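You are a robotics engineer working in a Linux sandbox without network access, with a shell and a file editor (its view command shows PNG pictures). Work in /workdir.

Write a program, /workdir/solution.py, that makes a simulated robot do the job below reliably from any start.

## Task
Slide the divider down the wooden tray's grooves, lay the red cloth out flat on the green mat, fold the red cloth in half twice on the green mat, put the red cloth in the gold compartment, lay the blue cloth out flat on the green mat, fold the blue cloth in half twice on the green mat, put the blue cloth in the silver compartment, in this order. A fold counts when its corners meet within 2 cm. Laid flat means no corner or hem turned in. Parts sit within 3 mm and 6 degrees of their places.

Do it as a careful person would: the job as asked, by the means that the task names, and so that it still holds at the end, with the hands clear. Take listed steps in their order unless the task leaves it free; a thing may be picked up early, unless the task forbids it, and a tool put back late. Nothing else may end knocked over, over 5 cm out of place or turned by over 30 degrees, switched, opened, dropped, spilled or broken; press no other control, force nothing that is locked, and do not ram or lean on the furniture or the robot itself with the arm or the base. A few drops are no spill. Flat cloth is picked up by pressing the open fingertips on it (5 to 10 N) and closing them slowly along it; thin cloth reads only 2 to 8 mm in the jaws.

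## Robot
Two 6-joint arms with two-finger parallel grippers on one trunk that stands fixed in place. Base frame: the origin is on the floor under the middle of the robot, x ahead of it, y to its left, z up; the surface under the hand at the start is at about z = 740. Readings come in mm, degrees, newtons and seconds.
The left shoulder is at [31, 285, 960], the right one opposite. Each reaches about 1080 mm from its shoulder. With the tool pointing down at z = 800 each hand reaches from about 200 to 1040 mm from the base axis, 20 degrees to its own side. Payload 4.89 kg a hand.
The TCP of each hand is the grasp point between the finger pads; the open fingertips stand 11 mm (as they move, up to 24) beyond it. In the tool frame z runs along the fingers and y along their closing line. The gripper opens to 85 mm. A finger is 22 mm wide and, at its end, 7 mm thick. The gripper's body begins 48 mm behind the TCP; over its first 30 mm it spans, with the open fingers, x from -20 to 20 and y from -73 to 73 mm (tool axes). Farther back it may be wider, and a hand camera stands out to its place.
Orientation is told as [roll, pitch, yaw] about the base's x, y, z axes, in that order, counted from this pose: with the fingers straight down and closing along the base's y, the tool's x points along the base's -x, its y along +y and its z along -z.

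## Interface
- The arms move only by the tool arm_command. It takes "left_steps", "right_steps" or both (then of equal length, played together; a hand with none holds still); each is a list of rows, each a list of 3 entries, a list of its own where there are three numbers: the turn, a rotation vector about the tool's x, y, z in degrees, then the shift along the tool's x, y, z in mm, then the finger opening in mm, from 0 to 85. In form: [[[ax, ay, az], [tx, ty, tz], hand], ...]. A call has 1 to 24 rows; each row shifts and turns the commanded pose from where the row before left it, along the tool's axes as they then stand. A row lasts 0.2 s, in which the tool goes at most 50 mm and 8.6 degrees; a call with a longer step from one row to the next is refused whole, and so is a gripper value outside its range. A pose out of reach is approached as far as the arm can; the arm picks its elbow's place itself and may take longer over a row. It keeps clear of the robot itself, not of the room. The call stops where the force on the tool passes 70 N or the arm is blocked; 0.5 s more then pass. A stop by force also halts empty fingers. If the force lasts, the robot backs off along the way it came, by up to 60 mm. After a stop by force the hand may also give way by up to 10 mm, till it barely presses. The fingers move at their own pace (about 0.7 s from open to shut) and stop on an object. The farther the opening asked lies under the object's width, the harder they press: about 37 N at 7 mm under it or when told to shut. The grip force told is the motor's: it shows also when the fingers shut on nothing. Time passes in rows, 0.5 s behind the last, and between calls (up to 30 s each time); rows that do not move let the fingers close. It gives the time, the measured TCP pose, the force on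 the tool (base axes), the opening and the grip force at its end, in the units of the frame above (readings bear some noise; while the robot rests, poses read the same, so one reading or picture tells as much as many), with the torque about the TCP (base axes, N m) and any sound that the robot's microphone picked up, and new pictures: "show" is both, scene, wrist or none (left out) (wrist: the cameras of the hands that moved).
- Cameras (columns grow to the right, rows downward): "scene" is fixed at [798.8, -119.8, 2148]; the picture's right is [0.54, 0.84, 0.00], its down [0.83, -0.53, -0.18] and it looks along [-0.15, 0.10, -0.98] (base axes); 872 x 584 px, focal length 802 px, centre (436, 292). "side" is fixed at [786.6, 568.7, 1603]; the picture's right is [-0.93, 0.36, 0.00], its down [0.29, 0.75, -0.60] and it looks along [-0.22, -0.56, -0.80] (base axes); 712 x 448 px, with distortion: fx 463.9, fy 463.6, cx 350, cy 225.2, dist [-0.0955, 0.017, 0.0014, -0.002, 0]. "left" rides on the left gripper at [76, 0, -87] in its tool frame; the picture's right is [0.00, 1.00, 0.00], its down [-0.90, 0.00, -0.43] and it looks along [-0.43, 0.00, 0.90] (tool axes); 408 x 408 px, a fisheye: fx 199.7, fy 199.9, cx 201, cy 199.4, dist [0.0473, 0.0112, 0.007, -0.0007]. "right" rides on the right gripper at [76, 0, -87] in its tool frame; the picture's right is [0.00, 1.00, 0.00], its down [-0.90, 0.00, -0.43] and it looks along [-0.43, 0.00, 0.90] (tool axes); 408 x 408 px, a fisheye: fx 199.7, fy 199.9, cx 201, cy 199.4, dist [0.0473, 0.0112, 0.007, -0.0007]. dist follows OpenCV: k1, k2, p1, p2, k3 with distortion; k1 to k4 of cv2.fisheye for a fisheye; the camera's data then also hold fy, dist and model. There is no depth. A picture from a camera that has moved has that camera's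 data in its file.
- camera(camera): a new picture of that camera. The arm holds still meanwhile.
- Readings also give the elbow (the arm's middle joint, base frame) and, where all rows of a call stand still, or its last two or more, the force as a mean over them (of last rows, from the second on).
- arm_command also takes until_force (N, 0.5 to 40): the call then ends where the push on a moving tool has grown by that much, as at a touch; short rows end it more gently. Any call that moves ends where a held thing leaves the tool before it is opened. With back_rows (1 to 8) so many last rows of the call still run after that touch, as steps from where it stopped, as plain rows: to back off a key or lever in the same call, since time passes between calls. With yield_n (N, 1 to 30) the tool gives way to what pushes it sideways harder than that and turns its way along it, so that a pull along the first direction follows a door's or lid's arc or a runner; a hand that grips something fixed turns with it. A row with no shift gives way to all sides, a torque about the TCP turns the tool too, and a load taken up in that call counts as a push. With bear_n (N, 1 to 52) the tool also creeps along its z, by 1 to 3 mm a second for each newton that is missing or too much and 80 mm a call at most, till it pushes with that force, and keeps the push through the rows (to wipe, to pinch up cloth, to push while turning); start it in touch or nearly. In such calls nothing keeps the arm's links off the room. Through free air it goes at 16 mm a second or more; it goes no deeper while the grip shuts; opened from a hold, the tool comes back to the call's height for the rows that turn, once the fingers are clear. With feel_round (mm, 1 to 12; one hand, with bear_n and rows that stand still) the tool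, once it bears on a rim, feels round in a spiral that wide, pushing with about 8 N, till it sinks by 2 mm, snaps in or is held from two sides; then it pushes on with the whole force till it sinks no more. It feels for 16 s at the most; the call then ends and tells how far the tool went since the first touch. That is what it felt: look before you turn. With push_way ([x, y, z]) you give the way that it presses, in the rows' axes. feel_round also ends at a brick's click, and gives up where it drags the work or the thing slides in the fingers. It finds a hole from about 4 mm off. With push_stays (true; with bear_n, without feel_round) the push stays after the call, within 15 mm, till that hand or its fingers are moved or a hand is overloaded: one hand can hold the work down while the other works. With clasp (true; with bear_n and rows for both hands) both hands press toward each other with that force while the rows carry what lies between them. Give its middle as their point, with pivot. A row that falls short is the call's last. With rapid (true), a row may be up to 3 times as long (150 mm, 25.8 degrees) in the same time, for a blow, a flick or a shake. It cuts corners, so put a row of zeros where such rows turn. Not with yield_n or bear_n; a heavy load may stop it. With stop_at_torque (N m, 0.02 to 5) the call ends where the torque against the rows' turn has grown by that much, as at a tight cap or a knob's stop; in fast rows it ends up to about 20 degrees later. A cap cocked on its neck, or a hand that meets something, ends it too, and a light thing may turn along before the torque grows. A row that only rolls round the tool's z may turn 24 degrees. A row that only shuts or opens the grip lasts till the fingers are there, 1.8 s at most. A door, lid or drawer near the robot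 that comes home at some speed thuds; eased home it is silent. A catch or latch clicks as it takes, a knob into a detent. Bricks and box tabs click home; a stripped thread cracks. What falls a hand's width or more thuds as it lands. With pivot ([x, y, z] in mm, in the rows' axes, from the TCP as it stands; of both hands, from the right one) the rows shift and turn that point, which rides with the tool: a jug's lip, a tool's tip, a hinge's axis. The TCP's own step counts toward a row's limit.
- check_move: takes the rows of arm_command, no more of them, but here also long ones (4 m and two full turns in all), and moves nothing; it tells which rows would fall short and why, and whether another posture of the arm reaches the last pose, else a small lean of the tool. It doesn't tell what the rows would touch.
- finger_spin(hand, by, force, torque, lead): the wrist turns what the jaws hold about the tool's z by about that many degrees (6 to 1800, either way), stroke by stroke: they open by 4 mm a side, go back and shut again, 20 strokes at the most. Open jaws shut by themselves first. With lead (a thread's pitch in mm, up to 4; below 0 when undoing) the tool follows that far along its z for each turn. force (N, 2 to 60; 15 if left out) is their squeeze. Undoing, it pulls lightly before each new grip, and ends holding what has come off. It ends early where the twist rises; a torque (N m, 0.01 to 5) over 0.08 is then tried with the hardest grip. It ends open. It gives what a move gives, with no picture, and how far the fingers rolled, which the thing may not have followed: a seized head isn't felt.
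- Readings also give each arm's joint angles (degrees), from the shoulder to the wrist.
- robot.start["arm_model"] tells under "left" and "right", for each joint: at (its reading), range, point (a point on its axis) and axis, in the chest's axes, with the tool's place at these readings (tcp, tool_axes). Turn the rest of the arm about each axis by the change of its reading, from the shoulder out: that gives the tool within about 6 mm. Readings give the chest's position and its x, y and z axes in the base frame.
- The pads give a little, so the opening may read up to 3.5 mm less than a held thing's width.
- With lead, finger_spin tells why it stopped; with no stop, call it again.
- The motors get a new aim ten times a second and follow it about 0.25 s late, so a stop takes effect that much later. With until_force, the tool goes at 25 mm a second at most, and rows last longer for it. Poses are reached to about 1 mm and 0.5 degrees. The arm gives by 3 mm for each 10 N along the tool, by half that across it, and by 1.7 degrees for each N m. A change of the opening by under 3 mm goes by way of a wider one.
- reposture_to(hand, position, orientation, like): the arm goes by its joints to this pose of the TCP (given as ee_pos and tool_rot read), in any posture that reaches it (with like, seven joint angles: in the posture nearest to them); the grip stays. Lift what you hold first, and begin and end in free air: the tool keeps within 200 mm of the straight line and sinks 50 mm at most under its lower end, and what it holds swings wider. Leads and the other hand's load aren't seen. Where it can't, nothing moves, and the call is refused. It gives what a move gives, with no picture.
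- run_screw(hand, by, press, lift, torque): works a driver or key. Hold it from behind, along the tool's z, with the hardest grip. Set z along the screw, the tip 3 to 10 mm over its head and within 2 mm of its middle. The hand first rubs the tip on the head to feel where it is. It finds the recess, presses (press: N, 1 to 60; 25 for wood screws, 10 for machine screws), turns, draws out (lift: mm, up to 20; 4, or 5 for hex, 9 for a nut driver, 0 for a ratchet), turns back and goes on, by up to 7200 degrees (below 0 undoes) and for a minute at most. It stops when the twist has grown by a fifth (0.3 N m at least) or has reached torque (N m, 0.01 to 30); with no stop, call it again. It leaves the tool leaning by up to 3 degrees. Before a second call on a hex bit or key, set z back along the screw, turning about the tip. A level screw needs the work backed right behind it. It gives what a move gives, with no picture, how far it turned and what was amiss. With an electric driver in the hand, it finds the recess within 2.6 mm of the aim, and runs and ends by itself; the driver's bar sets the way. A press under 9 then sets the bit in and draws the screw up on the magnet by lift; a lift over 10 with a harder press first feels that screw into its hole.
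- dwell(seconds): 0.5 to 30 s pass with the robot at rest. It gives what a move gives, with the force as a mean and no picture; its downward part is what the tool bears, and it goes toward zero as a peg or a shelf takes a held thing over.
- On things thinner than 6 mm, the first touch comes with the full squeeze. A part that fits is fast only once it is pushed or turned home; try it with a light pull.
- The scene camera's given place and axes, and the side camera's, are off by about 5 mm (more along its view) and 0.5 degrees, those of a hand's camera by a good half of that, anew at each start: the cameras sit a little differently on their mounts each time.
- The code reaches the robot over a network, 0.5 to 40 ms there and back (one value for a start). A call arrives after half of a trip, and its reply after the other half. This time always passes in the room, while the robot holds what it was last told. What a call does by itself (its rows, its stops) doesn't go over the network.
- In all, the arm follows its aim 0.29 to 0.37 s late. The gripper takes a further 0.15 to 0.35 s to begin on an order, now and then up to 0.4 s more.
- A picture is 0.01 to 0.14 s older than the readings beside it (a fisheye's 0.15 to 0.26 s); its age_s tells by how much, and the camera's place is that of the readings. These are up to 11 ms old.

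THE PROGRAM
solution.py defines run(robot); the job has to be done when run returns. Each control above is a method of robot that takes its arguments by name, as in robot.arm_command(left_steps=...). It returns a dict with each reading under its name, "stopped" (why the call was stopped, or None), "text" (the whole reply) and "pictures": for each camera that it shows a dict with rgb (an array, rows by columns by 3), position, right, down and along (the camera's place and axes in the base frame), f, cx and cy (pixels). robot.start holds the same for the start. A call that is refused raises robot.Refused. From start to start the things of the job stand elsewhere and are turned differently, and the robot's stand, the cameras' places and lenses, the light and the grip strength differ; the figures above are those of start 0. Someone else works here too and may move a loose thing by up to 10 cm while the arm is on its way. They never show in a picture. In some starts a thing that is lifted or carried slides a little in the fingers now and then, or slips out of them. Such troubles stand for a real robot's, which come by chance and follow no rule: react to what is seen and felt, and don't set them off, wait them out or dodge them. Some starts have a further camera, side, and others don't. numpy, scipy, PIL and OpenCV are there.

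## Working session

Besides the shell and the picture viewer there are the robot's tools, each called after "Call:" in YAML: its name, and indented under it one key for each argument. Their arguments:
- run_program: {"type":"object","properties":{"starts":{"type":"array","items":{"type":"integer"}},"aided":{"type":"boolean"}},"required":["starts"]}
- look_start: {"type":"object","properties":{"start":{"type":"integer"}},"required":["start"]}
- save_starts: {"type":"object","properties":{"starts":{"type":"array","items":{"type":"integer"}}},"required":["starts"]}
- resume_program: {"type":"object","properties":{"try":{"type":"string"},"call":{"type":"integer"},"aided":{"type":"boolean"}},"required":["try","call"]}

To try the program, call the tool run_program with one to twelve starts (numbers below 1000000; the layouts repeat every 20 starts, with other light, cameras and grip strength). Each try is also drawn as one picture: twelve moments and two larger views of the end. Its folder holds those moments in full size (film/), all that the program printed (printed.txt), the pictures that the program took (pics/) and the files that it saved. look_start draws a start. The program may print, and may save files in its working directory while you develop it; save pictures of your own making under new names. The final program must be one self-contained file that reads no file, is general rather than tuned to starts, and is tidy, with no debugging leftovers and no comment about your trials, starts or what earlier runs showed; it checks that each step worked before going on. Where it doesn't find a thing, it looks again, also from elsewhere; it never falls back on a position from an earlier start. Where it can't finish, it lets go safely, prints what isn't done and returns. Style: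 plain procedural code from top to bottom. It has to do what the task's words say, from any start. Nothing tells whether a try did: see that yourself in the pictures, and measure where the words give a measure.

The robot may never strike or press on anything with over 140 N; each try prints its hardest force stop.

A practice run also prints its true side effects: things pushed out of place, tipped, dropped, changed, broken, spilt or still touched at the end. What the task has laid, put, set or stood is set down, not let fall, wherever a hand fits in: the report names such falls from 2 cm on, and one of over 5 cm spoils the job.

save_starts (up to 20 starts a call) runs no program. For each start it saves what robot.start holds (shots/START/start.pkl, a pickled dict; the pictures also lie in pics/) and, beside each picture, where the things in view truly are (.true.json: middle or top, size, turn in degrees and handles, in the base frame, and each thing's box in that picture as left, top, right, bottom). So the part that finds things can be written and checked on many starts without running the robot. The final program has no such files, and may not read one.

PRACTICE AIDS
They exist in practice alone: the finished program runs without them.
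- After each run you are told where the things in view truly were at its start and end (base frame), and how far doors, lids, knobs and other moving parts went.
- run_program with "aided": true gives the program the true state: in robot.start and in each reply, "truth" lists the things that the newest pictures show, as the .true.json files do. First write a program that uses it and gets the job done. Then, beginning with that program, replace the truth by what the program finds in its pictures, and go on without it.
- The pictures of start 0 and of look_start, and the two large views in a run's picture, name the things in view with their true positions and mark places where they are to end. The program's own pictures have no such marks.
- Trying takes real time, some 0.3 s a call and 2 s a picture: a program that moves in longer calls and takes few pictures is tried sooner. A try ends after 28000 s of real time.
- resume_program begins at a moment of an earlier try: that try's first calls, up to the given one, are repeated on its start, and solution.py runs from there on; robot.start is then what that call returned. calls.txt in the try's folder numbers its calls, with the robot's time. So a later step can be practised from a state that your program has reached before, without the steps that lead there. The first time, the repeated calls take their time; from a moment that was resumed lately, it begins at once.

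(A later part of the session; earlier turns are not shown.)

Call:
run_program:
  starts: [12,13,14,15,16,17,18,19,20,21,22,28]
  aided: true

```text
start 12: the program ran to its end; ended at 216 s after 118 calls; force stops 0; side effects: none; picture: runs/031_start12/film.png
truly, at the start (base frame, mm): dark divider middle [817.0, 48.0, 767.0], turned -89.0 degrees; red cloth middle [553.0, -291.0, 758.0]; green mat top [614.0, 15.0, 741.0], turned -90.0 degrees; gold compartment top [527.0, 330.0, 745.0], turned -90.0 degrees; blue cloth middle [728.0, -291.0, 757.0]; silver compartment top [701.0, 330.0, 745.0], turned -90.0 degrees; scrap tray middle [649.0, -510.0, 751.0], turned -90.0 degrees; knurled filter nut middle [639.0, -660.0, 847.0], turned -90.0 degrees; filter cover middle [639.0, -660.0, 802.0], turned -90.0 degrees; clogged cartridge middle [534.0, -560.0, 763.0], turned -90.0 degrees; wooden cloth tray middle [614.0, 330.0, 760.0], turned -90.0 degrees; filter leaflet middle [948.0, -660.0, 873.0], turned -90.0 degrees; slotted block middle [817.0, 48.0, 747.0], turned -89.0 degrees
truly, at the end (base frame, mm): dark divider middle [613.0, 333.0, 768.0], turned 90.0 degrees; red cloth middle [553.0, -291.0, 758.0]; green mat top [614.0, 15.0, 741.0], turned -90.0 degrees; gold compartment top [526.0, 334.0, 745.0], turned -90.0 degrees; blue cloth middle [728.0, -291.0, 757.0]; silver compartment top [700.0, 333.0, 745.0], turned -90.0 degrees; purple case middle [589.0, 495.0, 753.0], turned -97.0 degrees; clogged cartridge middle [534.0, -560.0, 763.0], turned -90.0 degrees; wooden cloth tray middle [613.0, 333.0, 760.0], turned -90.0 degrees; scrap tray middle [649.0, -510.0, 751.0], turned -90.0 degrees; white case middle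 [679.0, 490.0, 753.0], turned -85.0 degrees; mailer right front ear middle [506.0, 580.0, 741.0], turned to 0.0 degrees (shut 90.0, open 0.0); knurled filter nut middle [639.0, -660.0, 847.0], turned -90.0 degrees; mailer right side middle [582.0, 580.0, 741.0], turned to 0.0 degrees (shut 90.0, open 0.0); filter cover middle [639.0, -660.0, 802.0], turned -90.0 degrees; mailer right back ear middle [657.0, 580.0, 741.0], turned to 0.0 degrees (shut 90.0, open 0.0)
truly, parts that move: mailer right front ear turns from 90 (shut) to 0 (open) degrees: 0 at the start, 0 to 0 on the way, 0 at the end; mailer right side turns from 90 (shut) to 0 (open) degrees: 0 at the start, 0 to 0 on the way, 0 at the end; mailer right back ear turns from 90 (shut) to 0 (open) degrees: 0 at the start, 0 to 0 on the way, 0 at the end; mailer right lid wing turns from 90 (shut) to 0 (open) degrees: 0 at the start, 0 to 0 on the way, 0 at the end; mailer front wall turns from 90 (shut) to 0 (open) degrees: -0 at the start, -0 to -0 on the way, -0 at the end; mailer wall top turns from 90 (shut) to 0 (open) degrees: -0 at the start, -0 to -0 on the way, -0 at the end

start 13: the program ran to its end; ended at 235 s after 125 calls; force stops 0; side effects: none; picture: runs/031_start13/film.png
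truly, at the start (base frame, mm): dark divider middle [841.0, 27.0, 767.0], turned -107.0 degrees; red cloth middle [553.0, -291.0, 758.0]; green mat top [614.0, 15.0, 741.0], turned -90.0 degrees; gold compartment top [527.0, 330.0, 745.0], turned -90.0 degrees; blue cloth middle [729.0, -291.0, 757.0]; silver compartment top [701.0, 330.0, 745.0], turned -90.0 degrees; wooden cloth tray middle [614.0, 330.0, 760.0], turned -90.0 degrees; scrap tray middle [649.0, -510.0, 751.0], turned -90.0 degrees; clogged cartridge middle [534.0, -560.0, 763.0], turned -90.0 degrees; knurled filter nut middle [639.0, -660.0, 847.0], turned -90.0 degrees; filter cover middle [639.0, -660.0, 802.0], turned -90.0 degrees; slotted block middle [841.0, 27.0, 747.0], turned -107.0 degrees; purple case middle [589.0, 495.0, 753.0], turned -97.0 degrees; white case middle [679.0, 490.0, 753.0], turned -85.0 degrees
truly, at the end (base frame, mm): 
truly, parts that move: mailer right front ear turns from 90 (shut) to 0 (open) degrees: 0 at the start, 0 to 0 on the way, 0 at the end; mailer right side turns from 90 (shut) to 0 (open) degrees: 0 at the start, 0 to 0 on the way, 0 at the end; mailer right back ear turns from 90 (shut) to 0 (open) degrees: 0 at the start, 0 to 0 on the way, 0 at the end; mailer right lid wing turns from 90 (shut) to 0 (open) degrees: 0 at the start, 0 to 0 on the way, 0 at the end; mailer front wall turns from 90 (shut) to 0 (open) degrees: -0 at the start, -0 to -0 on the way, -0 at the end; mailer wall top turns from 90 (shut) to 0 (open) degrees: -0 at the start, -0 to -0 on the way, -0 at the end

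start 14: the program ran to its end; ended at 221 s after 119 calls; force stops 0; side effects: none; picture: runs/031_start14/film.png
truly, at the start (base frame, mm): dark divider middle [829.0, 81.0, 767.0], turned -96.0 degrees; red cloth middle [553.0, -291.0, 758.0]; green mat top [614.0, 15.0, 741.0], turned -90.0 degrees; gold compartment top [527.0, 330.0, 745.0], turned -90.0 degrees; blue cloth middle [729.0, -291.0, 757.0]; silver compartment top [701.0, 330.0, 745.0], turned -90.0 degrees; mailer right front ear middle [506.0, 580.0, 741.0], turned to 0.0 degrees (shut 90.0, open 0.0); mailer inner wall middle [463.0, 695.0, 741.0], turned to -0.0 degrees (shut 90.0, open 0.0); mailer wall top middle [485.0, 695.0, 741.0], turned to -0.0 degrees (shut 90.0, open 0.0); mailer front wall middle [507.0, 695.0, 741.0], turned to -0.0 degrees (shut 90.0, open 0.0); scrap tray middle [649.0, -510.0, 751.0], turned -90.0 degrees; mailer right side middle [582.0, 580.0, 741.0], turned to 0.0 degrees (shut 90.0, open 0.0); clogged cartridge middle [534.0, -560.0, 763.0], turned -90.0 degrees; purple case middle [589.0, 495.0, 753.0], turned -97.0 degrees; mailer middle [582.0, 695.0, 741.0], turned -90.0 degrees; knurled filter nut middle [639.0, -660.0, 847.0], turned -90.0 degrees
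truly, at the end (base frame, mm): dark divider middle [613.0, 334.0, 768.0], turned 90.0 degrees; red cloth middle [553.0, -291.0, 758.0]; green mat top [614.0, 15.0, 741.0], turned -90.0 degrees; gold compartment top [526.0, 334.0, 745.0], turned -90.0 degrees; blue cloth middle [729.0, -291.0, 757.0]; silver compartment top [700.0, 334.0, 745.0], turned -90.0 degrees; purple case middle [589.0, 495.0, 753.0], turned -97.0 degrees; clogged cartridge middle [534.0, -560.0, 763.0], turned -90.0 degrees; wooden cloth tray middle [613.0, 334.0, 760.0], turned -90.0 degrees; scrap tray middle [649.0, -510.0, 751.0], turned -90.0 degrees; white case middle [679.0, 490.0, 753.0], turned -85.0 degrees; mailer right front ear middle [506.0, 580.0, 741.0], turned to 0.0 degrees (shut 90.0, open 0.0); knurled filter nut middle [639.0, -660.0, 847.0], turned -90.0 degrees; mailer right side middle [582.0, 580.0, 741.0], turned to 0.0 degrees (shut 90.0, open 0.0); filter cover middle [639.0, -660.0, 802.0], turned -90.0 degrees; mailer right back ear middle [657.0, 580.0, 741.0], turned to 0.0 degrees (shut 90.0, open 0.0)
truly, parts that move: mailer right front ear turns from 90 (shut) to 0 (open) degrees: 0 at the start, 0 to 0 on the way, 0 at the end; mailer inner wall turns from 90 (shut) to 0 (open) degrees: -0 at the start, -0 to -0 on the way, -0 at the end; mailer wall top turns from 90 (shut) to 0 (open) degrees: -0 at the start, -0 to -0 on the way, -0 at the end; mailer front wall turns from 90 (shut) to 0 (open) degrees: -0 at the start, -0 to -0 on the way, -0 at the end; mailer right side turns from 90 (shut) to 0 (open) degrees: 0 at the start, 0 to 0 on the way, 0 at the end; mailer right back ear turns from 90 (shut) to 0 (open) degrees: 0 at the start, 0 to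 0 on the way, 0 at the end; mailer right lid wing turns from 90 (shut) to 0 (open) degrees: 0 at the start, 0 to 0 on the way, 0 at the end

start 15: the program ran to its end; ended at 219 s after 120 calls; force stops 0; side effects: none; picture: runs/031_start15/film.png
truly, at the start (base frame, mm): dark divider middle [865.0, 153.0, 767.0], turned -61.0 degrees; red cloth middle [553.0, -291.0, 758.0]; green mat top [614.0, 15.0, 741.0], turned -90.0 degrees; gold compartment top [527.0, 330.0, 745.0], turned -90.0 degrees; blue cloth middle [728.0, -291.0, 757.0]; silver compartment top [701.0, 330.0, 745.0], turned -90.0 degrees; wooden cloth tray middle [614.0, 330.0, 760.0], turned -90.0 degrees; scrap tray middle [649.0, -510.0, 751.0], turned -90.0 degrees; clogged cartridge middle [534.0, -560.0, 763.0], turned -90.0 degrees; knurled filter nut middle [639.0, -660.0, 847.0], turned -90.0 degrees
truly, at the end (base frame, mm): dark divider middle [615.0, 333.0, 768.0], turned 90.0 degrees; red cloth middle [553.0, -291.0, 758.0]; green mat top [614.0, 15.0, 741.0], turned -90.0 degrees; gold compartment top [527.0, 333.0, 745.0], turned -90.0 degrees; blue cloth middle [728.0, -291.0, 757.0]; silver compartment top [701.0, 333.0, 745.0], turned -90.0 degrees; purple case middle [589.0, 495.0, 753.0], turned -97.0 degrees; clogged cartridge middle [534.0, -560.0, 763.0], turned -90.0 degrees; wooden cloth tray middle [614.0, 333.0, 760.0], turned -90.0 degrees; scrap tray middle [649.0, -510.0, 751.0], turned -90.0 degrees; white case middle [679.0, 490.0, 753.0], turned -85.0 degrees; knurled filter nut middle [639.0, -660.0, 847.0], turned -90.0 degrees; mailer right front ear middle [506.0, 580.0, 741.0], turned to 0.0 degrees (shut 90.0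, open 0.0); mailer right side middle [582.0, 580.0, 741.0], turned to 0.0 degrees (shut 90.0, open 0.0); filter cover middle [639.0, -660.0, 802.0], turned -90.0 degrees; mailer right back ear middle [657.0, 580.0, 741.0], turned to 0.0 degrees (shut 90.0, open 0.0)
truly, parts that move: mailer right front ear turns from 90 (shut) to 0 (open) degrees: 0 at the start, 0 to 0 on the way, 0 at the end; mailer right side turns from 90 (shut) to 0 (open) degrees: 0 at the start, 0 to 0 on the way, 0 at the end; mailer right back ear turns from 90 (shut) to 0 (open) degrees: 0 at the start, 0 to 0 on the way, 0 at the end; mailer right lid wing turns from 90 (shut) to 0 (open) degrees: 0 at the start, 0 to 0 on the way, 0 at the end; mailer front wall turns from 90 (shut) to 0 (open) degrees: -0 at the start, -0 to -0 on the way, -0 at the end; mailer wall top turns from 90 (shut) to 0 (open) degrees: -0 at the start, -0 to -0 on the way, -0 at the end

start 16: the program ran to its end; ended at 248 s after 165 calls; force stops 0; side effects: none; picture: runs/031_start16/film.png
truly, at the start (base frame, mm): dark divider middle [857.0, 48.0, 767.0], turned -110.0 degrees; red cloth middle [553.0, -291.0, 758.0]; green mat top [614.0, 15.0, 741.0], turned -90.0 degrees; gold compartment top [527.0, 330.0, 745.0], turned -90.0 degrees; blue cloth middle [729.0, -291.0, 757.0]; silver compartment top [701.0, 330.0, 745.0], turned -90.0 degrees; wooden cloth tray middle [614.0, 330.0, 760.0], turned -90.0 degrees; slotted block middle [857.0, 48.0, 747.0], turned -110.0 degrees; white case middle [679.0, 490.0, 753.0], turned -85.0 degrees; purple case middle [589.0, 495.0, 753.0], turned -97.0 degrees; clogged cartridge middle [534.0, -560.0, 763.0], turned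 -90.0 degrees; scrap tray middle [649.0, -510.0, 751.0], turned -90.0 degrees; knurled filter nut middle [639.0, -660.0, 847.0], turned -90.0 degrees; filter cover middle [639.0, -660.0, 802.0], turned -90.0 degrees
truly, at the end (base frame, mm): dark divider middle [614.0, 331.0, 785.0], turned -90.0 degrees; red cloth middle [553.0, -291.0, 758.0]; green mat top [614.0, 15.0, 741.0], turned -90.0 degrees; gold compartment top [527.0, 331.0, 745.0], turned -90.0 degrees; blue cloth middle [729.0, -291.0, 757.0]; silver compartment top [701.0, 331.0, 745.0], turned -90.0 degrees; purple case middle [589.0, 495.0, 753.0], turned -97.0 degrees; clogged cartridge middle [534.0, -560.0, 763.0], turned -90.0 degrees; wooden cloth tray middle [614.0, 331.0, 760.0], turned -90.0 degrees; scrap tray middle [649.0, -510.0, 751.0], turned -90.0 degrees; white case middle [679.0, 490.0, 753.0], turned -85.0 degrees; mailer right front ear middle [506.0, 580.0, 741.0], turned to 0.0 degrees (shut 90.0, open 0.0); knurled filter nut middle [639.0, -660.0, 847.0], turned -90.0 degrees; mailer right side middle [582.0, 580.0, 741.0], turned to 0.0 degrees (shut 90.0, open 0.0); filter cover middle [639.0, -660.0, 802.0], turned -90.0 degrees; mailer right back ear middle [657.0, 580.0, 741.0], turned to 0.0 degrees (shut 90.0, open 0.0)
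truly, parts that move: mailer right front ear turns from 90 (shut) to 0 (open) degrees: 0 at the start, 0 to 0 on the way, 0 at the end; mailer right side turns from 90 (shut) to 0 (open) degrees: 0 at the start, 0 to 0 on the way, 0 at the end; mailer right back ear turns from 90 (shut) to 0 (open) degrees: 0 at the start, 0 to 0 on the way, 0 at the end; mailer right lid wing turns from 90 (shut) to 0 (open) degrees: 0 at the start, 0 to 0 on the way, 0 at the end; mailer front wall turns from 90 (shut) to 0 (open) degrees: -0 at the start, -0 to -0 on the way, -0 at the end; mailer wall top turns from 90 (shut) to 0 (open) degrees: -0 at the start, -0 to -0 on the way, -0 at the end; mailer inner wall turns from 90 (shut) to 0 (open) degrees: -0 at the start, -0 to -0 on the way, -0 at the end

start 17: the program ran to its end; ended at 189 s after 109 calls; force stops 0; side effects: none; picture: runs/031_start17/film.png
truly, at the start (base frame, mm): dark divider middle [872.0, 108.0, 767.0], turned -70.0 degrees; red cloth middle [553.0, -291.0, 758.0]; green mat top [614.0, 15.0, 741.0], turned -90.0 degrees; gold compartment top [527.0, 330.0, 745.0], turned -90.0 degrees; blue cloth middle [729.0, -291.0, 757.0]; silver compartment top [701.0, 330.0, 745.0], turned -90.0 degrees; scrap tray middle [649.0, -510.0, 751.0], turned -90.0 degrees; wooden cloth tray middle [614.0, 330.0, 760.0], turned -90.0 degrees; knurled filter nut middle [639.0, -660.0, 847.0], turned -90.0 degrees; clogged cartridge middle [534.0, -560.0, 763.0], turned -90.0 degrees; filter cover middle [639.0, -660.0, 802.0], turned -90.0 degrees; slotted block middle [872.0, 108.0, 747.0], turned -70.0 degrees; white case middle [679.0, 490.0, 753.0], turned -85.0 degrees; purple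 case middle [589.0, 495.0, 753.0], turned -97.0 degrees
truly, at the end (base frame, mm): 
truly, parts that move: mailer right front ear turns from 90 (shut) to 0 (open) degrees: 0 at the start, 0 to 0 on the way, 0 at the end; mailer right side turns from 90 (shut) to 0 (open) degrees: 0 at the start, 0 to 0 on the way, 0 at the end; mailer right back ear turns from 90 (shut) to 0 (open) degrees: 0 at the start, 0 to 0 on the way, 0 at the end; mailer right lid wing turns from 90 (shut) to 0 (open) degrees: 0 at the start, 0 to 0 on the way, 0 at the end; mailer front wall turns from 90 (shut) to 0 (open) degrees: -0 at the start, -0 to -0 on the way, -0 at the end; mailer wall top turns from 90 (shut) to 0 (open) degrees: -0 at the start, -0 to -0 on the way, -0 at the end

start 18: the program ran to its end; ended at 204 s after 111 calls; force stops 0; side effects: none; picture: runs/031_start18/film.png
truly, at the start (base frame, mm): dark divider middle [828.0, 149.0, 767.0], turned -101.0 degrees; red cloth middle [553.0, -291.0, 758.0]; green mat top [614.0, 15.0, 741.0], turned -90.0 degrees; gold compartment top [527.0, 330.0, 745.0], turned -90.0 degrees; blue cloth middle [728.0, -291.0, 757.0]; silver compartment top [701.0, 330.0, 745.0], turned -90.0 degrees; wooden cloth tray middle [614.0, 330.0, 760.0], turned -90.0 degrees; scrap tray middle [649.0, -510.0, 751.0], turned -90.0 degrees; purple case middle [589.0, 495.0, 753.0], turned -97.0 degrees; clogged cartridge middle [534.0, -560.0, 763.0], turned -90.0 degrees; white case middle [679.0, 490.0, 753.0], turned -85.0 degrees; slotted block middle [828.0, 149.0, 747.0], turned -101.0 degrees; knurled filter nut middle [639.0, -660.0, 847.0], turned -90.0 degrees
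truly, at the end (base frame, mm): dark divider middle [614.0, 331.0, 768.0], turned 90.0 degrees; red cloth middle [553.0, -291.0, 758.0]; green mat top [614.0, 15.0, 741.0], turned -90.0 degrees; gold compartment top [527.0, 331.0, 745.0], turned -90.0 degrees; blue cloth middle [728.0, -291.0, 757.0]; silver compartment top [701.0, 331.0, 745.0], turned -90.0 degrees; purple case middle [589.0, 495.0, 753.0], turned -97.0 degrees; clogged cartridge middle [534.0, -560.0, 763.0], turned -90.0 degrees; wooden cloth tray middle [614.0, 331.0, 760.0], turned -90.0 degrees; scrap tray middle [649.0, -510.0, 751.0], turned -90.0 degrees; white case middle [679.0, 490.0, 753.0], turned -85.0 degrees; mailer right front ear middle [506.0, 580.0, 741.0], turned to 0.0 degrees (shut 90.0, open 0.0); knurled filter nut middle [639.0, -660.0, 847.0], turned -90.0 degrees; mailer right side middle [582.0, 580.0, 741.0], turned to 0.0 degrees (shut 90.0, open 0.0); filter cover middle [639.0, -660.0, 802.0], turned -90.0 degrees; mailer right back ear middle [657.0, 580.0, 741.0], turned to 0.0 degrees (shut 90.0, open 0.0)
truly, parts that move: mailer right front ear turns from 90 (shut) to 0 (open) degrees: 0 at the start, 0 to 0 on the way, 0 at the end; mailer right side turns from 90 (shut) to 0 (open) degrees: 0 at the start, 0 to 0 on the way, 0 at the end; mailer right back ear turns from 90 (shut) to 0 (open) degrees: 0 at the start, 0 to 0 on the way, 0 at the end; mailer right lid wing turns from 90 (shut) to 0 (open) degrees: 0 at the start, 0 to 0 on the way, 0 at the end; mailer front wall turns from 90 (shut) to 0 (open) degrees: -0 at the start, -0 to -0 on the way, -0 at the end; mailer wall top turns from 90 (shut) to 0 (open) degrees: -0 at the start, -0 to -0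 on the way, -0 at the end

start 19: the program ran to its end; ended at 208 s after 111 calls; force stops 0; side effects: none; picture: runs/031_start19/film.png
truly, at the start (base frame, mm): dark divider middle [844.0, 153.0, 767.0], turned -109.0 degrees; red cloth middle [553.0, -291.0, 758.0]; green mat top [614.0, 15.0, 741.0], turned -90.0 degrees; gold compartment top [527.0, 330.0, 745.0], turned -90.0 degrees; blue cloth middle [729.0, -291.0, 757.0]; silver compartment top [701.0, 330.0, 745.0], turned -90.0 degrees; wooden cloth tray middle [614.0, 330.0, 760.0], turned -90.0 degrees; scrap tray middle [649.0, -510.0, 751.0], turned -90.0 degrees; slotted block middle [844.0, 153.0, 747.0], turned -109.0 degrees; clogged cartridge middle [534.0, -560.0, 763.0], turned -90.0 degrees; knurled filter nut middle [639.0, -660.0, 847.0], turned -90.0 degrees; filter cover middle [639.0, -660.0, 802.0], turned -90.0 degrees; purple case middle [589.0, 495.0, 753.0], turned -97.0 degrees; white case middle [679.0, 490.0, 753.0], turned -85.0 degrees
truly, at the end (base frame, mm): dark divider middle [614.0, 330.0, 768.0], turned 90.0 degrees; red cloth middle [553.0, -291.0, 758.0]; green mat top [614.0, 15.0, 741.0], turned -90.0 degrees; gold compartment top [527.0, 331.0, 745.0], turned -90.0 degrees; blue cloth middle [729.0, -291.0, 757.0]; silver compartment top [701.0, 331.0, 745.0], turned -90.0 degrees; purple case middle [589.0, 495.0, 753.0], turned -97.0 degrees; clogged cartridge middle [534.0, -560.0, 763.0], turned -90.0 degrees; wooden cloth tray middle [614.0, 331.0, 760.0], turned -90.0 degrees; scrap tray middle [649.0, -510.0, 751.0], turned -90.0 degrees; white case middle [679.0, 490.0, 753.0], turned -85.0 degrees; mailer right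 front ear middle [506.0, 580.0, 741.0], turned to 0.0 degrees (shut 90.0, open 0.0); knurled filter nut middle [639.0, -660.0, 847.0], turned -90.0 degrees; mailer right side middle [582.0, 580.0, 741.0], turned to 0.0 degrees (shut 90.0, open 0.0); filter cover middle [639.0, -660.0, 802.0], turned -90.0 degrees; mailer right back ear middle [657.0, 580.0, 741.0], turned to 0.0 degrees (shut 90.0, open 0.0)
truly, parts that move: mailer right front ear turns from 90 (shut) to 0 (open) degrees: 0 at the start, 0 to 0 on the way, 0 at the end; mailer right side turns from 90 (shut) to 0 (open) degrees: 0 at the start, 0 to 0 on the way, 0 at the end; mailer right back ear turns from 90 (shut) to 0 (open) degrees: 0 at the start, 0 to 0 on the way, 0 at the end; mailer right lid wing turns from 90 (shut) to 0 (open) degrees: 0 at the start, 0 to 0 on the way, 0 at the end; mailer front wall turns from 90 (shut) to 0 (open) degrees: -0 at the start, -0 to -0 on the way, -0 at the end; mailer wall top turns from 90 (shut) to 0 (open) degrees: -0 at the start, -0 to -0 on the way, -0 at the end

start 20: the program ran to its end; ended at 252 s after 166 calls; force stops 0; side effects: none; picture: runs/031_start20/film.png
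truly, at the start (base frame, mm): dark divider middle [853.0, 51.0, 767.0], turned -119.0 degrees; red cloth middle [553.0, -291.0, 758.0]; green mat top [614.0, 15.0, 741.0], turned -90.0 degrees; gold compartment top [527.0, 330.0, 745.0], turned -90.0 degrees; blue cloth middle [728.0, -291.0, 757.0]; silver compartment top [701.0, 330.0, 745.0], turned -90.0 degrees; knurled filter nut middle [639.0, -660.0, 847.0], turned -90.0 degrees; scrap tray middle [649.0, -510.0, 751.0], turned -90.0 degrees; filter cover middle [639.0, -660.0, 802.0], turned -90.0 degrees; wooden cloth tray middle [614.0, 330.0, 760.0], turned -90.0 degrees; clogged cartridge middle [534.0, -560.0, 763.0], turned -90.0 degrees; white case middle [679.0, 490.0, 753.0], turned -85.0 degrees; purple case middle [589.0, 495.0, 753.0], turned -97.0 degrees; slotted block middle [853.0, 51.0, 747.0], turned -119.0 degrees; filter leaflet middle [948.0, -660.0, 873.0], turned -90.0 degrees
truly, at the end (base frame, mm): dark divider middle [614.0, 331.0, 785.0], turned -90.0 degrees; red cloth middle [553.0, -291.0, 758.0]; green mat top [614.0, 15.0, 741.0], turned -90.0 degrees; gold compartment top [527.0, 330.0, 745.0], turned -90.0 degrees; blue cloth middle [728.0, -291.0, 757.0]; silver compartment top [701.0, 330.0, 745.0], turned -90.0 degrees; purple case middle [589.0, 495.0, 753.0], turned -97.0 degrees; wooden cloth tray middle [614.0, 330.0, 760.0], turned -90.0 degrees; clogged cartridge middle [534.0, -560.0, 763.0], turned -90.0 degrees; white case middle [679.0, 490.0, 753.0], turned -85.0 degrees; mailer right front ear middle [506.0, 580.0, 741.0], turned to 0.0 degrees (shut 90.0, open 0.0); scrap tray middle [649.0, -510.0, 751.0], turned -90.0 degrees; mailer right side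 middle [582.0, 580.0, 741.0], turned to 0.0 degrees (shut 90.0, open 0.0); knurled filter nut middle [639.0, -660.0, 847.0], turned -90.0 degrees; filter cover middle [639.0, -660.0, 802.0], turned -90.0 degrees; mailer right back ear middle [657.0, 580.0, 741.0], turned to 0.0 degrees (shut 90.0, open 0.0)
truly, parts that move: mailer right front ear turns from 90 (shut) to 0 (open) degrees: 0 at the start, 0 to 0 on the way, 0 at the end; mailer right side turns from 90 (shut) to 0 (open) degrees: 0 at the start, 0 to 0 on the way, 0 at the end; mailer right back ear turns from 90 (shut) to 0 (open) degrees: 0 at the start, 0 to 0 on the way, 0 at the end; mailer right lid wing turns from 90 (shut) to 0 (open) degrees: 0 at the start, 0 to 0 on the way, 0 at the end; mailer front wall turns from 90 (shut) to 0 (open) degrees: -0 at the start, -0 to -0 on the way, -0 at the end; mailer wall top turns from 90 (shut) to 0 (open) degrees: -0 at the start, -0 to -0 on the way, -0 at the end; mailer inner wall turns from 90 (shut) to 0 (open) degrees: -0 at the start, -0 to -0 on the way, -0 at the end

start 21: the program ran to its end; ended at 196 s after 109 calls; force stops 0; side effects: none; picture: runs/031_start21/film.png
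truly, at the start (base frame, mm): dark divider middle [840.0, 78.0, 767.0], turned -72.0 degrees; red cloth middle [553.0, -291.0, 758.0]; green mat top [614.0, 15.0, 741.0], turned -90.0 degrees; gold compartment top [527.0, 330.0, 745.0], turned -90.0 degrees; blue cloth middle [728.0, -291.0, 757.0]; silver compartment top [701.0, 330.0, 745.0], turned -90.0 degrees; wooden cloth tray middle [614.0, 330.0, 760.0], turned -90.0 degrees; slotted block middle [840.0, 78.0, 747.0], turned -72.0 degrees; white case middle [679.0, 490.0, 753.0], turned -85.0 degrees; clogged cartridge middle [534.0, -560.0, 763.0], turned -90.0 degrees; purple case middle [589.0, 495.0, 753.0], turned -97.0 degrees; scrap tray middle [649.0, -510.0, 751.0], turned -90.0 degrees; knurled filter nut middle [639.0, -660.0, 847.0], turned -90.0 degrees; mailer right back ear middle [657.0, 580.0, 741.0], turned to 0.0 degrees (shut 90.0, open 0.0); filter cover middle [639.0, -660.0, 802.0], turned -90.0 degrees; mailer right lid wing middle [730.0, 590.0, 741.0], turned to 0.0 degrees (shut 90.0, open 0.0)
truly, at the end (base frame, mm): dark divider middle [613.0, 331.0, 768.0], turned 90.0 degrees; red cloth middle [553.0, -291.0, 758.0]; green mat top [614.0, 15.0, 741.0], turned -90.0 degrees; gold compartment top [526.0, 331.0, 745.0], turned -90.0 degrees; blue cloth middle [728.0, -291.0, 757.0]; silver compartment top [700.0, 331.0, 745.0], turned -90.0 degrees; purple case middle [589.0, 495.0, 753.0], turned -97.0 degrees; clogged cartridge middle [534.0, -560.0, 763.0], turned -90.0 degrees; wooden cloth tray middle [613.0, 331.0, 760.0], turned -90.0 degrees; white case middle [679.0, 490.0, 753.0], turned -85.0 degrees; scrap tray middle [649.0, -510.0, 751.0], turned -90.0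 degrees; mailer right front ear middle [506.0, 580.0, 741.0], turned to 0.0 degrees (shut 90.0, open 0.0); mailer right side middle [582.0, 580.0, 741.0], turned to 0.0 degrees (shut 90.0, open 0.0); knurled filter nut middle [639.0, -660.0, 847.0], turned -90.0 degrees; filter cover middle [639.0, -660.0, 802.0], turned -90.0 degrees; mailer right back ear middle [657.0, 580.0, 741.0], turned to 0.0 degrees (shut 90.0, open 0.0)
truly, parts that move: mailer right back ear turns from 90 (shut) to 0 (open) degrees: 0 at the start, 0 to 0 on the way, 0 at the end; mailer right lid wing turns from 90 (shut) to 0 (open) degrees: 0 at the start, 0 to 0 on the way, 0 at the end; mailer right front ear turns from 90 (shut) to 0 (open) degrees: 0 at the start, 0 to 0 on the way, 0 at the end; mailer right side turns from 90 (shut) to 0 (open) degrees: 0 at the start, 0 to 0 on the way, 0 at the end; mailer front wall turns from 90 (shut) to 0 (open) degrees: -0 at the start, -0 to -0 on the way, -0 at the end; mailer wall top turns from 90 (shut) to 0 (open) degrees: -0 at the start, -0 to -0 on the way, -0 at the end

start 22: the program ran to its end; ended at 253 s after 134 calls; force stops 0; side effects: none; picture: runs/031_start22/film.png
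truly, at the start (base frame, mm): dark divider middle [830.0, 72.0, 767.0], turned -85.0 degrees; red cloth middle [553.0, -291.0, 758.0]; green mat top [614.0, 15.0, 741.0], turned -90.0 degrees; gold compartment top [527.0, 330.0, 745.0], turned -90.0 degrees; blue cloth middle [729.0, -291.0, 757.0]; silver compartment top [701.0, 330.0, 745.0], turned -90.0 degrees; wooden cloth tray middle [614.0, 330.0, 760.0], turned -90.0 degrees; scrap tray middle [649.0, -510.0, 751.0], turned -90.0 degrees; clogged cartridge middle [534.0, -560.0, 763.0], turned -90.0 degrees; slotted block middle [830.0, 72.0, 747.0], turned -85.0 degrees; knurled filter nut middle [639.0, -660.0, 847.0], turned -90.0 degrees; filter cover middle [639.0, -660.0, 802.0], turned -90.0 degrees; purple case middle [589.0, 495.0, 753.0], turned -97.0 degrees; white case middle [679.0, 490.0, 753.0], turned -85.0 degrees
truly, at the end (base frame, mm): dark divider middle [624.0, -12.0, 744.0], turned 43.0 degrees; red cloth middle [553.0, -291.0, 758.0]; green mat top [614.0, 15.0, 741.0], turned -90.0 degrees; gold compartment top [527.0, 330.0, 745.0], turned -90.0 degrees; blue cloth middle [729.0, -291.0, 757.0]; silver compartment top [701.0, 330.0, 745.0], turned -90.0 degrees; purple case middle [589.0, 495.0, 753.0], turned -97.0 degrees; clogged cartridge middle [534.0, -560.0, 763.0], turned -90.0 degrees; wooden cloth tray middle [614.0, 330.0, 760.0], turned -90.0 degrees; scrap tray middle [649.0, -510.0, 751.0], turned -90.0 degrees; white case middle [679.0, 490.0, 753.0], turned -85.0 degrees; mailer right front ear middle [506.0, 580.0, 741.0], turned to 0.0 degrees (shut 90.0, open 0.0); knurled filter nut middle [639.0, -660.0, 847.0], turned -90.0 degrees; mailer right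 side middle [582.0, 580.0, 741.0], turned to 0.0 degrees (shut 90.0, open 0.0); filter cover middle [639.0, -660.0, 802.0], turned -90.0 degrees; mailer right back ear middle [657.0, 580.0, 741.0], turned to 0.0 degrees (shut 90.0, open 0.0)
truly, parts that move: mailer right front ear turns from 90 (shut) to 0 (open) degrees: 0 at the start, 0 to 0 on the way, 0 at the end; mailer right side turns from 90 (shut) to 0 (open) degrees: 0 at the start, 0 to 0 on the way, 0 at the end; mailer right back ear turns from 90 (shut) to 0 (open) degrees: 0 at the start, 0 to 0 on the way, 0 at the end; mailer right lid wing turns from 90 (shut) to 0 (open) degrees: 0 at the start, 0 to 0 on the way, 0 at the end; mailer front wall turns from 90 (shut) to 0 (open) degrees: -0 at the start, -0 to -0 on the way, -0 at the end; mailer wall top turns from 90 (shut) to 0 (open) degrees: -0 at the start, -0 to -0 on the way, -0 at the end

start 28: the program ran to its end; ended at 249 s after 146 calls; force stops 0; side effects: none; picture: runs/031_start28/film.png
truly, at the start (base frame, mm): dark divider middle [862.0, 191.0, 767.0], turned -64.0 degrees; red cloth middle [553.0, -291.0, 758.0]; green mat top [614.0, 15.0, 741.0], turned -90.0 degrees; gold compartment top [527.0, 330.0, 745.0], turned -90.0 degrees; blue cloth middle [728.0, -291.0, 757.0]; silver compartment top [701.0, 330.0, 745.0], turned -90.0 degrees; mailer right front ear middle [506.0, 580.0, 741.0], turned to 0.0 degrees (shut 90.0, open 0.0); mailer inner wall middle [464.0, 695.0, 741.0], turned to -0.0 degrees (shut 90.0, open 0.0); mailer wall top middle [485.0, 695.0, 741.0], turned to -0.0 degrees (shut 90.0, open 0.0); mailer front wall middle [507.0, 695.0, 741.0], turned to -0.0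 degrees (shut 90.0, open 0.0); mailer right side middle [582.0, 580.0, 741.0], turned to 0.0 degrees (shut 90.0, open 0.0); purple case middle [589.0, 495.0, 753.0], turned -97.0 degrees; mailer middle [582.0, 695.0, 741.0], turned -90.0 degrees; mailer left front ear middle [506.0, 810.0, 741.0], turned to 0.0 degrees (shut 90.0, open 0.0); mailer right back ear middle [657.0, 580.0, 741.0], turned to 0.0 degrees (shut 90.0, open 0.0); scrap tray middle [649.0, -510.0, 751.0], turned -90.0 degrees
truly, at the end (base frame, mm): 
truly, parts that move: mailer right front ear turns from 90 (shut) to 0 (open) degrees: 0 at the start, 0 to 0 on the way, 0 at the end; mailer inner wall turns from 90 (shut) to 0 (open) degrees: -0 at the start, -0 to -0 on the way, -0 at the end; mailer wall top turns from 90 (shut) to 0 (open) degrees: -0 at the start, -0 to -0 on the way, -0 at the end; mailer front wall turns from 90 (shut) to 0 (open) degrees: -0 at the start, -0 to -0 on the way, -0 at the end; mailer right side turns from 90 (shut) to 0 (open) degrees: 0 at the start, 0 to 0 on the way, 0 at the end; mailer left front ear turns from 90 (shut) to 0 (open) degrees: 0 at the start, 0 to 0 on the way, 0 at the end; mailer right back ear turns from 90 (shut) to 0 (open) degrees: 0 at the start, 0 to 0 on the way, 0 at the end; mailer right lid wing turns from 90 (shut) to 0 (open) degrees: 0 at the start, 0 to 0 on the way, 0 at the end
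```

```bash
cd /workdir; grep -E 'DIVIDER DONE' runs/031_start*/log.txt | sed 's/runs.031_//; s/.log.txt//'; F='s/ \| r e\[[^|]*p\[52[0-9].[0-9], -42[^|]*//; s/real [0-9]+ //'; for s in 16; do echo == $s; sed -n '/DROP1/,$p' runs/031_start$s/log.txt | sed -E "$F" | grep -v -E 'o8[45]\.' | cut -c1-150 | head -62; done; for s in 20 22 28; do echo == $s; sed -n '/DROP1/,$p' runs/031_start$s/log.txt | grep -v -E ' move |BAR|SEARCH.*None|^ +(File|~|log|move|ret|if|pic|ins|end)' | cut -c1-150 | head -$([ $s = 20 ] && echo 16 || echo 48); done
```

```text
start12: 211.8 DIVIDER DONE True
start13: 230.7 DIVIDER DONE True
start14: 216.8 DIVIDER DONE True
start15: 214.7 DIVIDER DONE True
start16:    log('DIVIDER DONE', fit_divider())
start17: 184.8 DIVIDER DONE True
start18: 200.1 DIVIDER DONE True
start19: 203.7 DIVIDER DONE True
start20:    log('DIVIDER DONE', fit_divider())
start21: 191.4 DIVIDER DONE True
start22:    log('DIVIDER DONE', fit_divider())
start28:    log('DIVIDER DONE', fit_divider())
== 16
  38.2 DROP1 [-10.7, -10.0]
  40.3 move 4 | l e[0, -2, 1] p[845.2, 35.6, 843.7] r[-2, 0, -110] f[-1, 0, 0] o40.0 g0
  41.4 move 2 | l e[-1, -1, 1] p[844.7, 36.1, 903.8] r[-2, 0, -110] f[0, 0, 0] o40.0 g0
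  45.2 SEARCH plate_in left 0 None
  48.5 SEARCH plate_in right -200 None
  51.1 SEARCH plate_in left 250 None
  53.2 SEARCH plate_in scene 0 None
  56.5 SEARCH divider_in left 0 [[839.8, 42.4], [-0.43, -0.903]]
  60.5 DIVIDER None None [[846.0, 42.0, 777.0], -110.0]
  61.9 BAR width 5.3 end [873.3, 118.7]
  61.9 DIVIDER [845.7, 42.1] -109.8 [[846.0, 42.0, 777.0], -110.0]
  63.2 BAR width 5.3 end [872.6, 118.5]
  63.2 DIVIDER [845.0, 41.8] -109.8 [[846.0, 42.0, 777.0], -110.0]
  64.8 move 1 | l e[0, 1, 1] p[845.5, 42.3, 823.2] r[0, 0, -110] f[0, 0, -1] o30.0 g0
  67.2 move 9 | l e[0, 0, 2] p[845.0, 41.4, 788.5] r[0, 0, -110] f[0, 0, 0] o30.0 g0
  69.3 move 4 | l e[0, 0, 2] p[845.0, 41.4, 788.5] r[0, 0, -110] f[0, 0, 0] o4.8 g41
  70.6 move 3 | l e[0, 0, 2] p[844.9, 41.4, 808.5] r[0, 0, -110] f[0, -1, 0] o4.8 g42
  71.7 move 2 | l e[1, 0, 2] p[845.6, 41.9, 869.2] r[0, 0, -110] f[1, 0, -1] o4.8 g42
  75.4 move 15 | l e[2, 0, 0] p[589.6, 331.0, 871.2] r[0, 0, -90] f[-1, 0, 0] o4.8 g42
  75.4 TRAY [613.5, 331.1] 0.294 [345.5, 174.8]
  75.4 HELD 4.8 [[590.0, 332.0, 860.0], -90.0, 0] [[614.0, 330.0, 760.0], -90.0, 0]
  76.5 move 2 | l e[1, 1, 0] p[614.6, 331.8, 871.2] r[0, 0, -90] f[0, 0, 0] o4.8 g41
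  78.6 move 7 | l e[1, 1, 1] p[614.9, 331.9, 840.4] r[0, 0, -90] f[-1, -1, 0] o4.8 g41
  79.7 move 2 | l e[1, 2, 1] p[614.6, 333.1, 838.3] r[0, -5, -90] f[0, 0, 0] o4.8 g40
  80.8 move 2 | l e[-1, -1, 0] p[612.9, 330.2, 838.2] r[0, -5, -90] f[0, 0, 0] o4.8 g41
  82.9 move 7 | l e[0, 0, 0] p[613.8, 331.0, 825.8] r[0, -5, -90] f[-1, 1, 0] o4.8 g40
  82.9 ENTER 0 False -0.1
  84.4 move 4 | l e[1, 1, 0] p[614.2, 336.8, 825.5] r[0, -5, -90] f[0, 0, -1] o4.8 g41
  86.2 move 6 | l e[0, 0, 0] p[613.3, 332.7, 818.3] r[0, 0, -90] f[0, 0, 0] o4.8 g41
  88.5 move 9 | l e[1, 0, 10] p[614.4, 332.5, 795.2] r[0, 1, -90] f[0, 0, 2] o4.8 g40 EXTRA stopped in row 9 (left hand): the force on the tool change
  88.5 DEPTH 4.4
  90.0 move 2 | l e[0, 0, 0] p[614.2, 332.4, 795.1] r[0, 0, -90] f[0, 0, 1] o30.0 g0
  91.3 move 3 | l e[-1, 0, -1] p[613.1, 332.9, 854.5] r[0, 0, -90] f[1, 0, 0] o30.0 g0
  93.3 TRAY [612.9, 331.2] 0.312 [347.7, 175.1]
  93.3 BAR width 5.4 end [614.3, 418.1]
  96.4 move 12 | l e[0, 0, 4] p[612.9, 331.6, 833.4] r[-1, 0, 1] f[-1, -1, 9] o0.0 g35
  97.7 move 8 | l e[0, 0, 27] p[613.0, 331.6, 833.4] r[0, 0, 1] f[1, 0, 3] o0.0 g34 EXTRA stopped in row 4 (left hand): the force on the tool changed 
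  97.7 PROUD True 17.6
  98.8 move 2 | l e[-2, -1, -1] p[611.1, 331.0, 892.3] r[-1, 0, 0] f[1, 0, -1] o0.0 g34
 102.1 TRAY [613.5, 331.7] 0.276 [346.0, 174.8]
 102.1 BAR width 5.6 end [614.1, 417.4]
 105.2 move 12 | l e[0, 0, 3] p[613.7, 331.3, 833.2] r[0, 0, 0] f[-1, -1, 10] o0.0 g35
 106.5 move 8 | l e[0, 0, 27] p[613.8, 331.3, 833.3] r[0, 0, 0] f[-1, -1, 2] o0.0 g35 EXTRA stopped in row 4 (left hand): the force on the tool change
 106.5 PROUD True 17.5
 107.6 move 2 | l e[-1, 1, -1] p[613.1, 332.0, 892.1] r[0, 0, 0] f[-1, -1, 0] o0.0 g36
 110.5 SEARCH plate_in left 0 None
 113.7 SEARCH plate_in right -200 None
 116.3 SEARCH plate_in left 250 None
 118.3 SEARCH plate_in scene 0 None
 121.6 SEARCH divider_in left 0 None
 124.9 SEARCH divider_in right -200 None
 127.5 SEARCH divider_in left 250 None
 129.4 SEARCH divider_in scene 0 None
 131.9 TRAY [612.8, 331.6] 0.283 [347.9, 174.9]
 131.9 BAR width 5.5 end [614.1, 418.9]
 135.1 move 12 | l e[0, 0, 4] p[612.5, 332.0, 833.4] r[0, 0, 0] f[1, -1, 9] o0.0 g35
 136.4 move 8 | l e[1, 0, 27] p[613.3, 331.7, 833.3] r[0, 0, 0] f[0, 0, 1] o0.0 g36 EXTRA stopped in row 4 (left hand): the force on the tool changed 
 136.4 PROUD True 17.5
 137.5 move 2 | l e[-1, 2, 0] p[612.2, 333.2, 892.9] r[0, 0, 0] f[-1, 0, 0] o0.0 g36
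 140.8 TRAY [614.4, 331.7] 0.386 [346.4, 174.9]
 140.8 BAR width 5.5 end [613.7, 417.5]
 143.9 move 12 | l e[0, 0, 4] p[614.5, 332.1, 833.3] r[0, 0, 0] f[0, -2, 9] o0.0 g34
== 20
  37.9 DROP1 [2.2, 21.4]
  55.9 SEARCH divider_in left 0 [[849.8, 69.1], [-0.566, -0.824]]
  60.1 DIVIDER [854.0, 68.8] -119.8 [[854.0, 68.0, 777.0], -120.0]
  61.4 DIVIDER [854.3, 68.9] -119.8 [[854.0, 68.0, 777.0], -120.0]
  73.2 TRAY [614.1, 331.1] 0.003 [345.8, 175.1]
  73.2 HELD 4.8 [[589.0, 330.0, 861.0], -90.0, 0] [[614.0, 330.0, 760.0], -90.0, 0]
  80.5 ENTER 0 False -0.5
  86.2 DEPTH 2.7
  90.9 TRAY [613.7, 331.4] 0.088 [347.5, 175.1]
  95.3 PROUD True 18.0
  99.6 TRAY [614.6, 331.0] 0.074 [346.2, 175.1]
 104.0 PROUD True 17.9
 129.2 TRAY [614.2, 331.2] 0.138 [347.5, 175.3]
 133.7 PROUD True 17.7
 138.0 TRAY [614.3, 330.9] 0.021 [346.2, 175.3]
 142.4 PROUD True 17.9
== 22
  37.9 DROP1 [13.3, 25.7]
  44.2 SEARCH plate_in left 0 [[877.7, 28.8, 745.7], [836.8, 190.6, 745.7]]
  47.5 PLATE [[875.1, 30.3, 759.3], [835.7, 191.4, 746.3]] [[859.0, 108.0, 751.0], -76.0, 112]
  48.9 PLATE [[875.0, 28.1, 754.5], [835.5, 191.5, 745.7]] [[859.0, 108.0, 751.0], -76.0, 112]
  57.9 WIDTH 36.2 [847.8, 140.9, 745.7]
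  63.5 SEARCH plate_in left 0 [[871.4, 26.8, 745.7], [835.1, 190.1, 745.7]]
  66.7 PLATE [[864.7, 35.8, 778.6], [835.2, 191.3, 745.7]] [[855.0, 106.0, 751.0], -79.0, 114]
  68.1 PLATE [[865.8, 29.8, 765.0], [836.0, 190.9, 745.7]] [[855.0, 106.0, 751.0], -79.0, 114]
  77.0 WIDTH 43.0 [845.2, 141.6, 751.6]
  83.0 SEARCH plate_in left 0 [[862.6, 25.0, 745.7], [842.7, 187.9, 745.7]]
  86.2 PLATE [[863.4, 25.5, 745.7], [847.0, 188.5, 745.7]] [[856.0, 106.0, 745.0], -84.0, 96]
  87.6 PLATE [[862.0, 27.5, 749.9], [846.6, 189.0, 745.7]] [[856.0, 106.0, 745.0], -84.0, 96]
  95.9 WIDTH 46.3 [851.6, 136.1, 745.7]
  98.0 DROP2 [851.6, 111.9] -101.2
 105.4 SEARCH plate_in left 0 [[855.0, 6.3, 745.7], [834.5, 172.4, 745.7]]
 108.7 PLATE [[852.5, 6.6, 754.7], [834.2, 174.1, 745.7]] [[846.0, 87.0, 751.0], -83.0, 112]
 110.0 PLATE [[853.7, 3.5, 747.4], [833.3, 174.0, 745.7]] [[846.0, 87.0, 751.0], -83.0, 112]
 118.5 WIDTH 36.7 [837.8, 136.4, 745.7]
 124.7 SEARCH plate_in left 0 [[852.3, 4.9, 745.7], [833.3, 170.6, 745.7]]
 128.0 PLATE [[851.8, 6.3, 756.8], [831.9, 169.9, 751.8]] [[845.0, 86.0, 751.0], -83.0, 113]
 129.4 PLATE [[849.8, 7.7, 761.2], [833.3, 172.0, 745.7]] [[845.0, 86.0, 751.0], -83.0, 113]
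 137.8 WIDTH 43.0 [837.1, 133.6, 745.7]
 151.9 SEARCH plate_in left 0 [[572.1, 7.7, 745.7], [712.5, 81.4, 745.7]]
 156.9 PLATE [[574.6, 9.3, 745.7], [716.0, 83.5, 745.7]] [[645.0, 45.0, 744.0], 27.0, 90]
 158.3 PLATE [[574.7, 9.3, 745.7], [716.0, 83.3, 745.7]] [[645.0, 45.0, 744.0], 27.0, 90]
 168.5 WIDTH 46.0 [594.0, 19.4, 745.7]
 180.4 HANDOVER 5.2 46.0
 197.5 DIVIDER None None [[625.0, -10.0, 744.0], 43.0]
 200.9 SEARCH divider_in left 0 [[622.6, -8.6], [-0.856, -0.516]]
 205.8 DIVIDER None None [[625.0, -10.0, 744.0], 43.0]
 210.6 SEARCH divider_in left 0 [[621.8, -8.0], [-0.859, -0.511]]
 215.4 DIVIDER None None [[625.0, -10.0, 744.0], 43.0]
 220.2 SEARCH divider_in left 0 [[623.1, -9.8], [-0.59, -0.808]]
 221.7 SEARCH plate_in left 0 [[565.0, -64.6, 745.7], [680.8, 43.8, 745.7]]
 226.3 PLATE [[566.5, -63.4, 745.7], [683.3, 46.1, 745.7]] [[625.0, -10.0, 744.0], 43.0, 90]
 227.7 PLATE [[566.6, -63.5, 745.7], [683.9, 46.3, 745.7]] [[625.0, -10.0, 744.0], 43.0, 90]
 237.5 WIDTH 46.1 [582.9, -48.2, 745.7]
 243.9 SEARCH plate_in left 0 [[564.6, -66.1, 745.7], [679.3, 42.1, 745.7]]
 248.5 PLATE [[565.8, -65.4, 745.7], [682.4, 44.7, 745.7]] [[624.0, -12.0, 744.0], 43.0, 90]
 248.5 Traceback (most recent call last):
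    found = find_fallen_divider()
                                         ^^^^^^^^^^^^^^^^^^^^^^^^^^^^
RuntimeError: budget

== 28
  37.9 DROP1 [27.1, 25.7]
  44.0 SEARCH plate_in left 0 [[916.7, 137.6, 745.6], [841.7, 287.8, 745.6]]
  46.8 PLATE [[905.2, 146.7, 785.8], [841.9, 292.3, 745.6]] [[881.0, 213.0, 752.0], -64.0, 66]
  48.1 PLATE [[916.4, 134.5, 745.6], [840.7, 290.4, 745.6]] [[881.0, 213.0, 752.0], -64.0, 66]
  57.2 WIDTH 43.0 [855.9, 259.2, 745.6]
  59.3 DROP2 [896.5, 188.2] -67.8
  65.8 SEARCH plate_in left 0 [[929.6, 59.9, 745.6], [900.5, 224.5, 745.6]]
  68.4 PLATE [[929.9, 60.8, 745.6], [898.0, 225.3, 750.7]] [[916.0, 143.0, 750.0], -80.0, 70]
  69.6 PLATE [[929.8, 60.3, 745.6], [896.5, 222.7, 758.1]] [[916.0, 143.0, 750.0], -80.0, 70]
  77.7 WIDTH 44.4 [914.0, 137.5, 745.6]
  79.8 DROP3 [634.9, 257.9] -107.6
  88.0 SEARCH plate_in left 0 [[604.8, 186.6, 827.0], [653.6, 335.9, 767.8]]
  91.9 PLATE [[606.5, 209.1, 799.6], [654.9, 354.3, 752.4]] [[630.0, 280.0, 774.0], -108.0, 90]
  93.3 PLATE [[605.6, 207.7, 795.8], [655.0, 354.1, 752.2]] [[630.0, 280.0, 774.0], -108.0, 90]
 101.9 WIDTH 45.9 [631.5, 284.6, 772.9]
 115.1 SEARCH plate_in left 0 [[540.8, -9.9, 745.6], [690.8, 42.3, 745.6]]
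 120.3 PLATE [[542.8, -6.9, 745.6], [693.7, 45.8, 745.6]] [[617.0, 18.0, 744.0], 19.0, 90]
 121.7 PLATE [[542.8, -6.6, 745.6], [693.9, 46.2, 745.6]] [[617.0, 18.0, 744.0], 19.0, 90]
 132.2 WIDTH 46.1 [563.6, 0.7, 745.6]
 144.0 HANDOVER 5.2 46.1
 160.0 DIVIDER [614.8, 11.7] -89.7 [[615.0, 11.0, 764.0], 90.0]
 172.7 TRAY [613.7, 332.2] 0.09 [345.1, 174.5]
 172.7 HELD 0.0 [[603.0, 103.0, 764.0], 90.0, 180] [[614.0, 330.0, 760.0], -90.0, 0]
 195.0 SEARCH divider_in left 250 [[603.6, 92.5], [-0.0, -1.0]]
 198.4 DIVIDER [602.8, 103.4] -89.4 [[603.0, 103.0, 764.0], 90.0]
 199.7 DIVIDER [603.0, 101.5] -89.6 [[603.0, 103.0, 764.0], 90.0]
 211.6 TRAY [613.8, 332.2] 0.103 [344.9, 174.2]
 211.6 HELD 4.9 [[590.0, 333.0, 847.0], 90.0, 180] [[614.0, 330.0, 760.0], -90.0, 0]
 218.2 ENTER 0 True -1.0
 221.6 ENTER 2.5 True 0.6
 225.2 ENTER -2.5 True 0.9
 228.9 ENTER 5 True 0.5
 232.5 ENTER -5 True 1.1
 232.5 DEPTH 39.1
 244.1 DIVIDER [612.2, 18.7] -89.8 [[613.0, 17.0, 764.0], 90.0]
 245.4 DIVIDER [612.2, 19.0] -89.7 [[613.0, 17.0, 764.0], 90.0]
 245.4 Traceback (most recent call last):
                                         ^^^^^^^^^^^^^^^^^^^^^^^^^^^^
RuntimeError: budget
```

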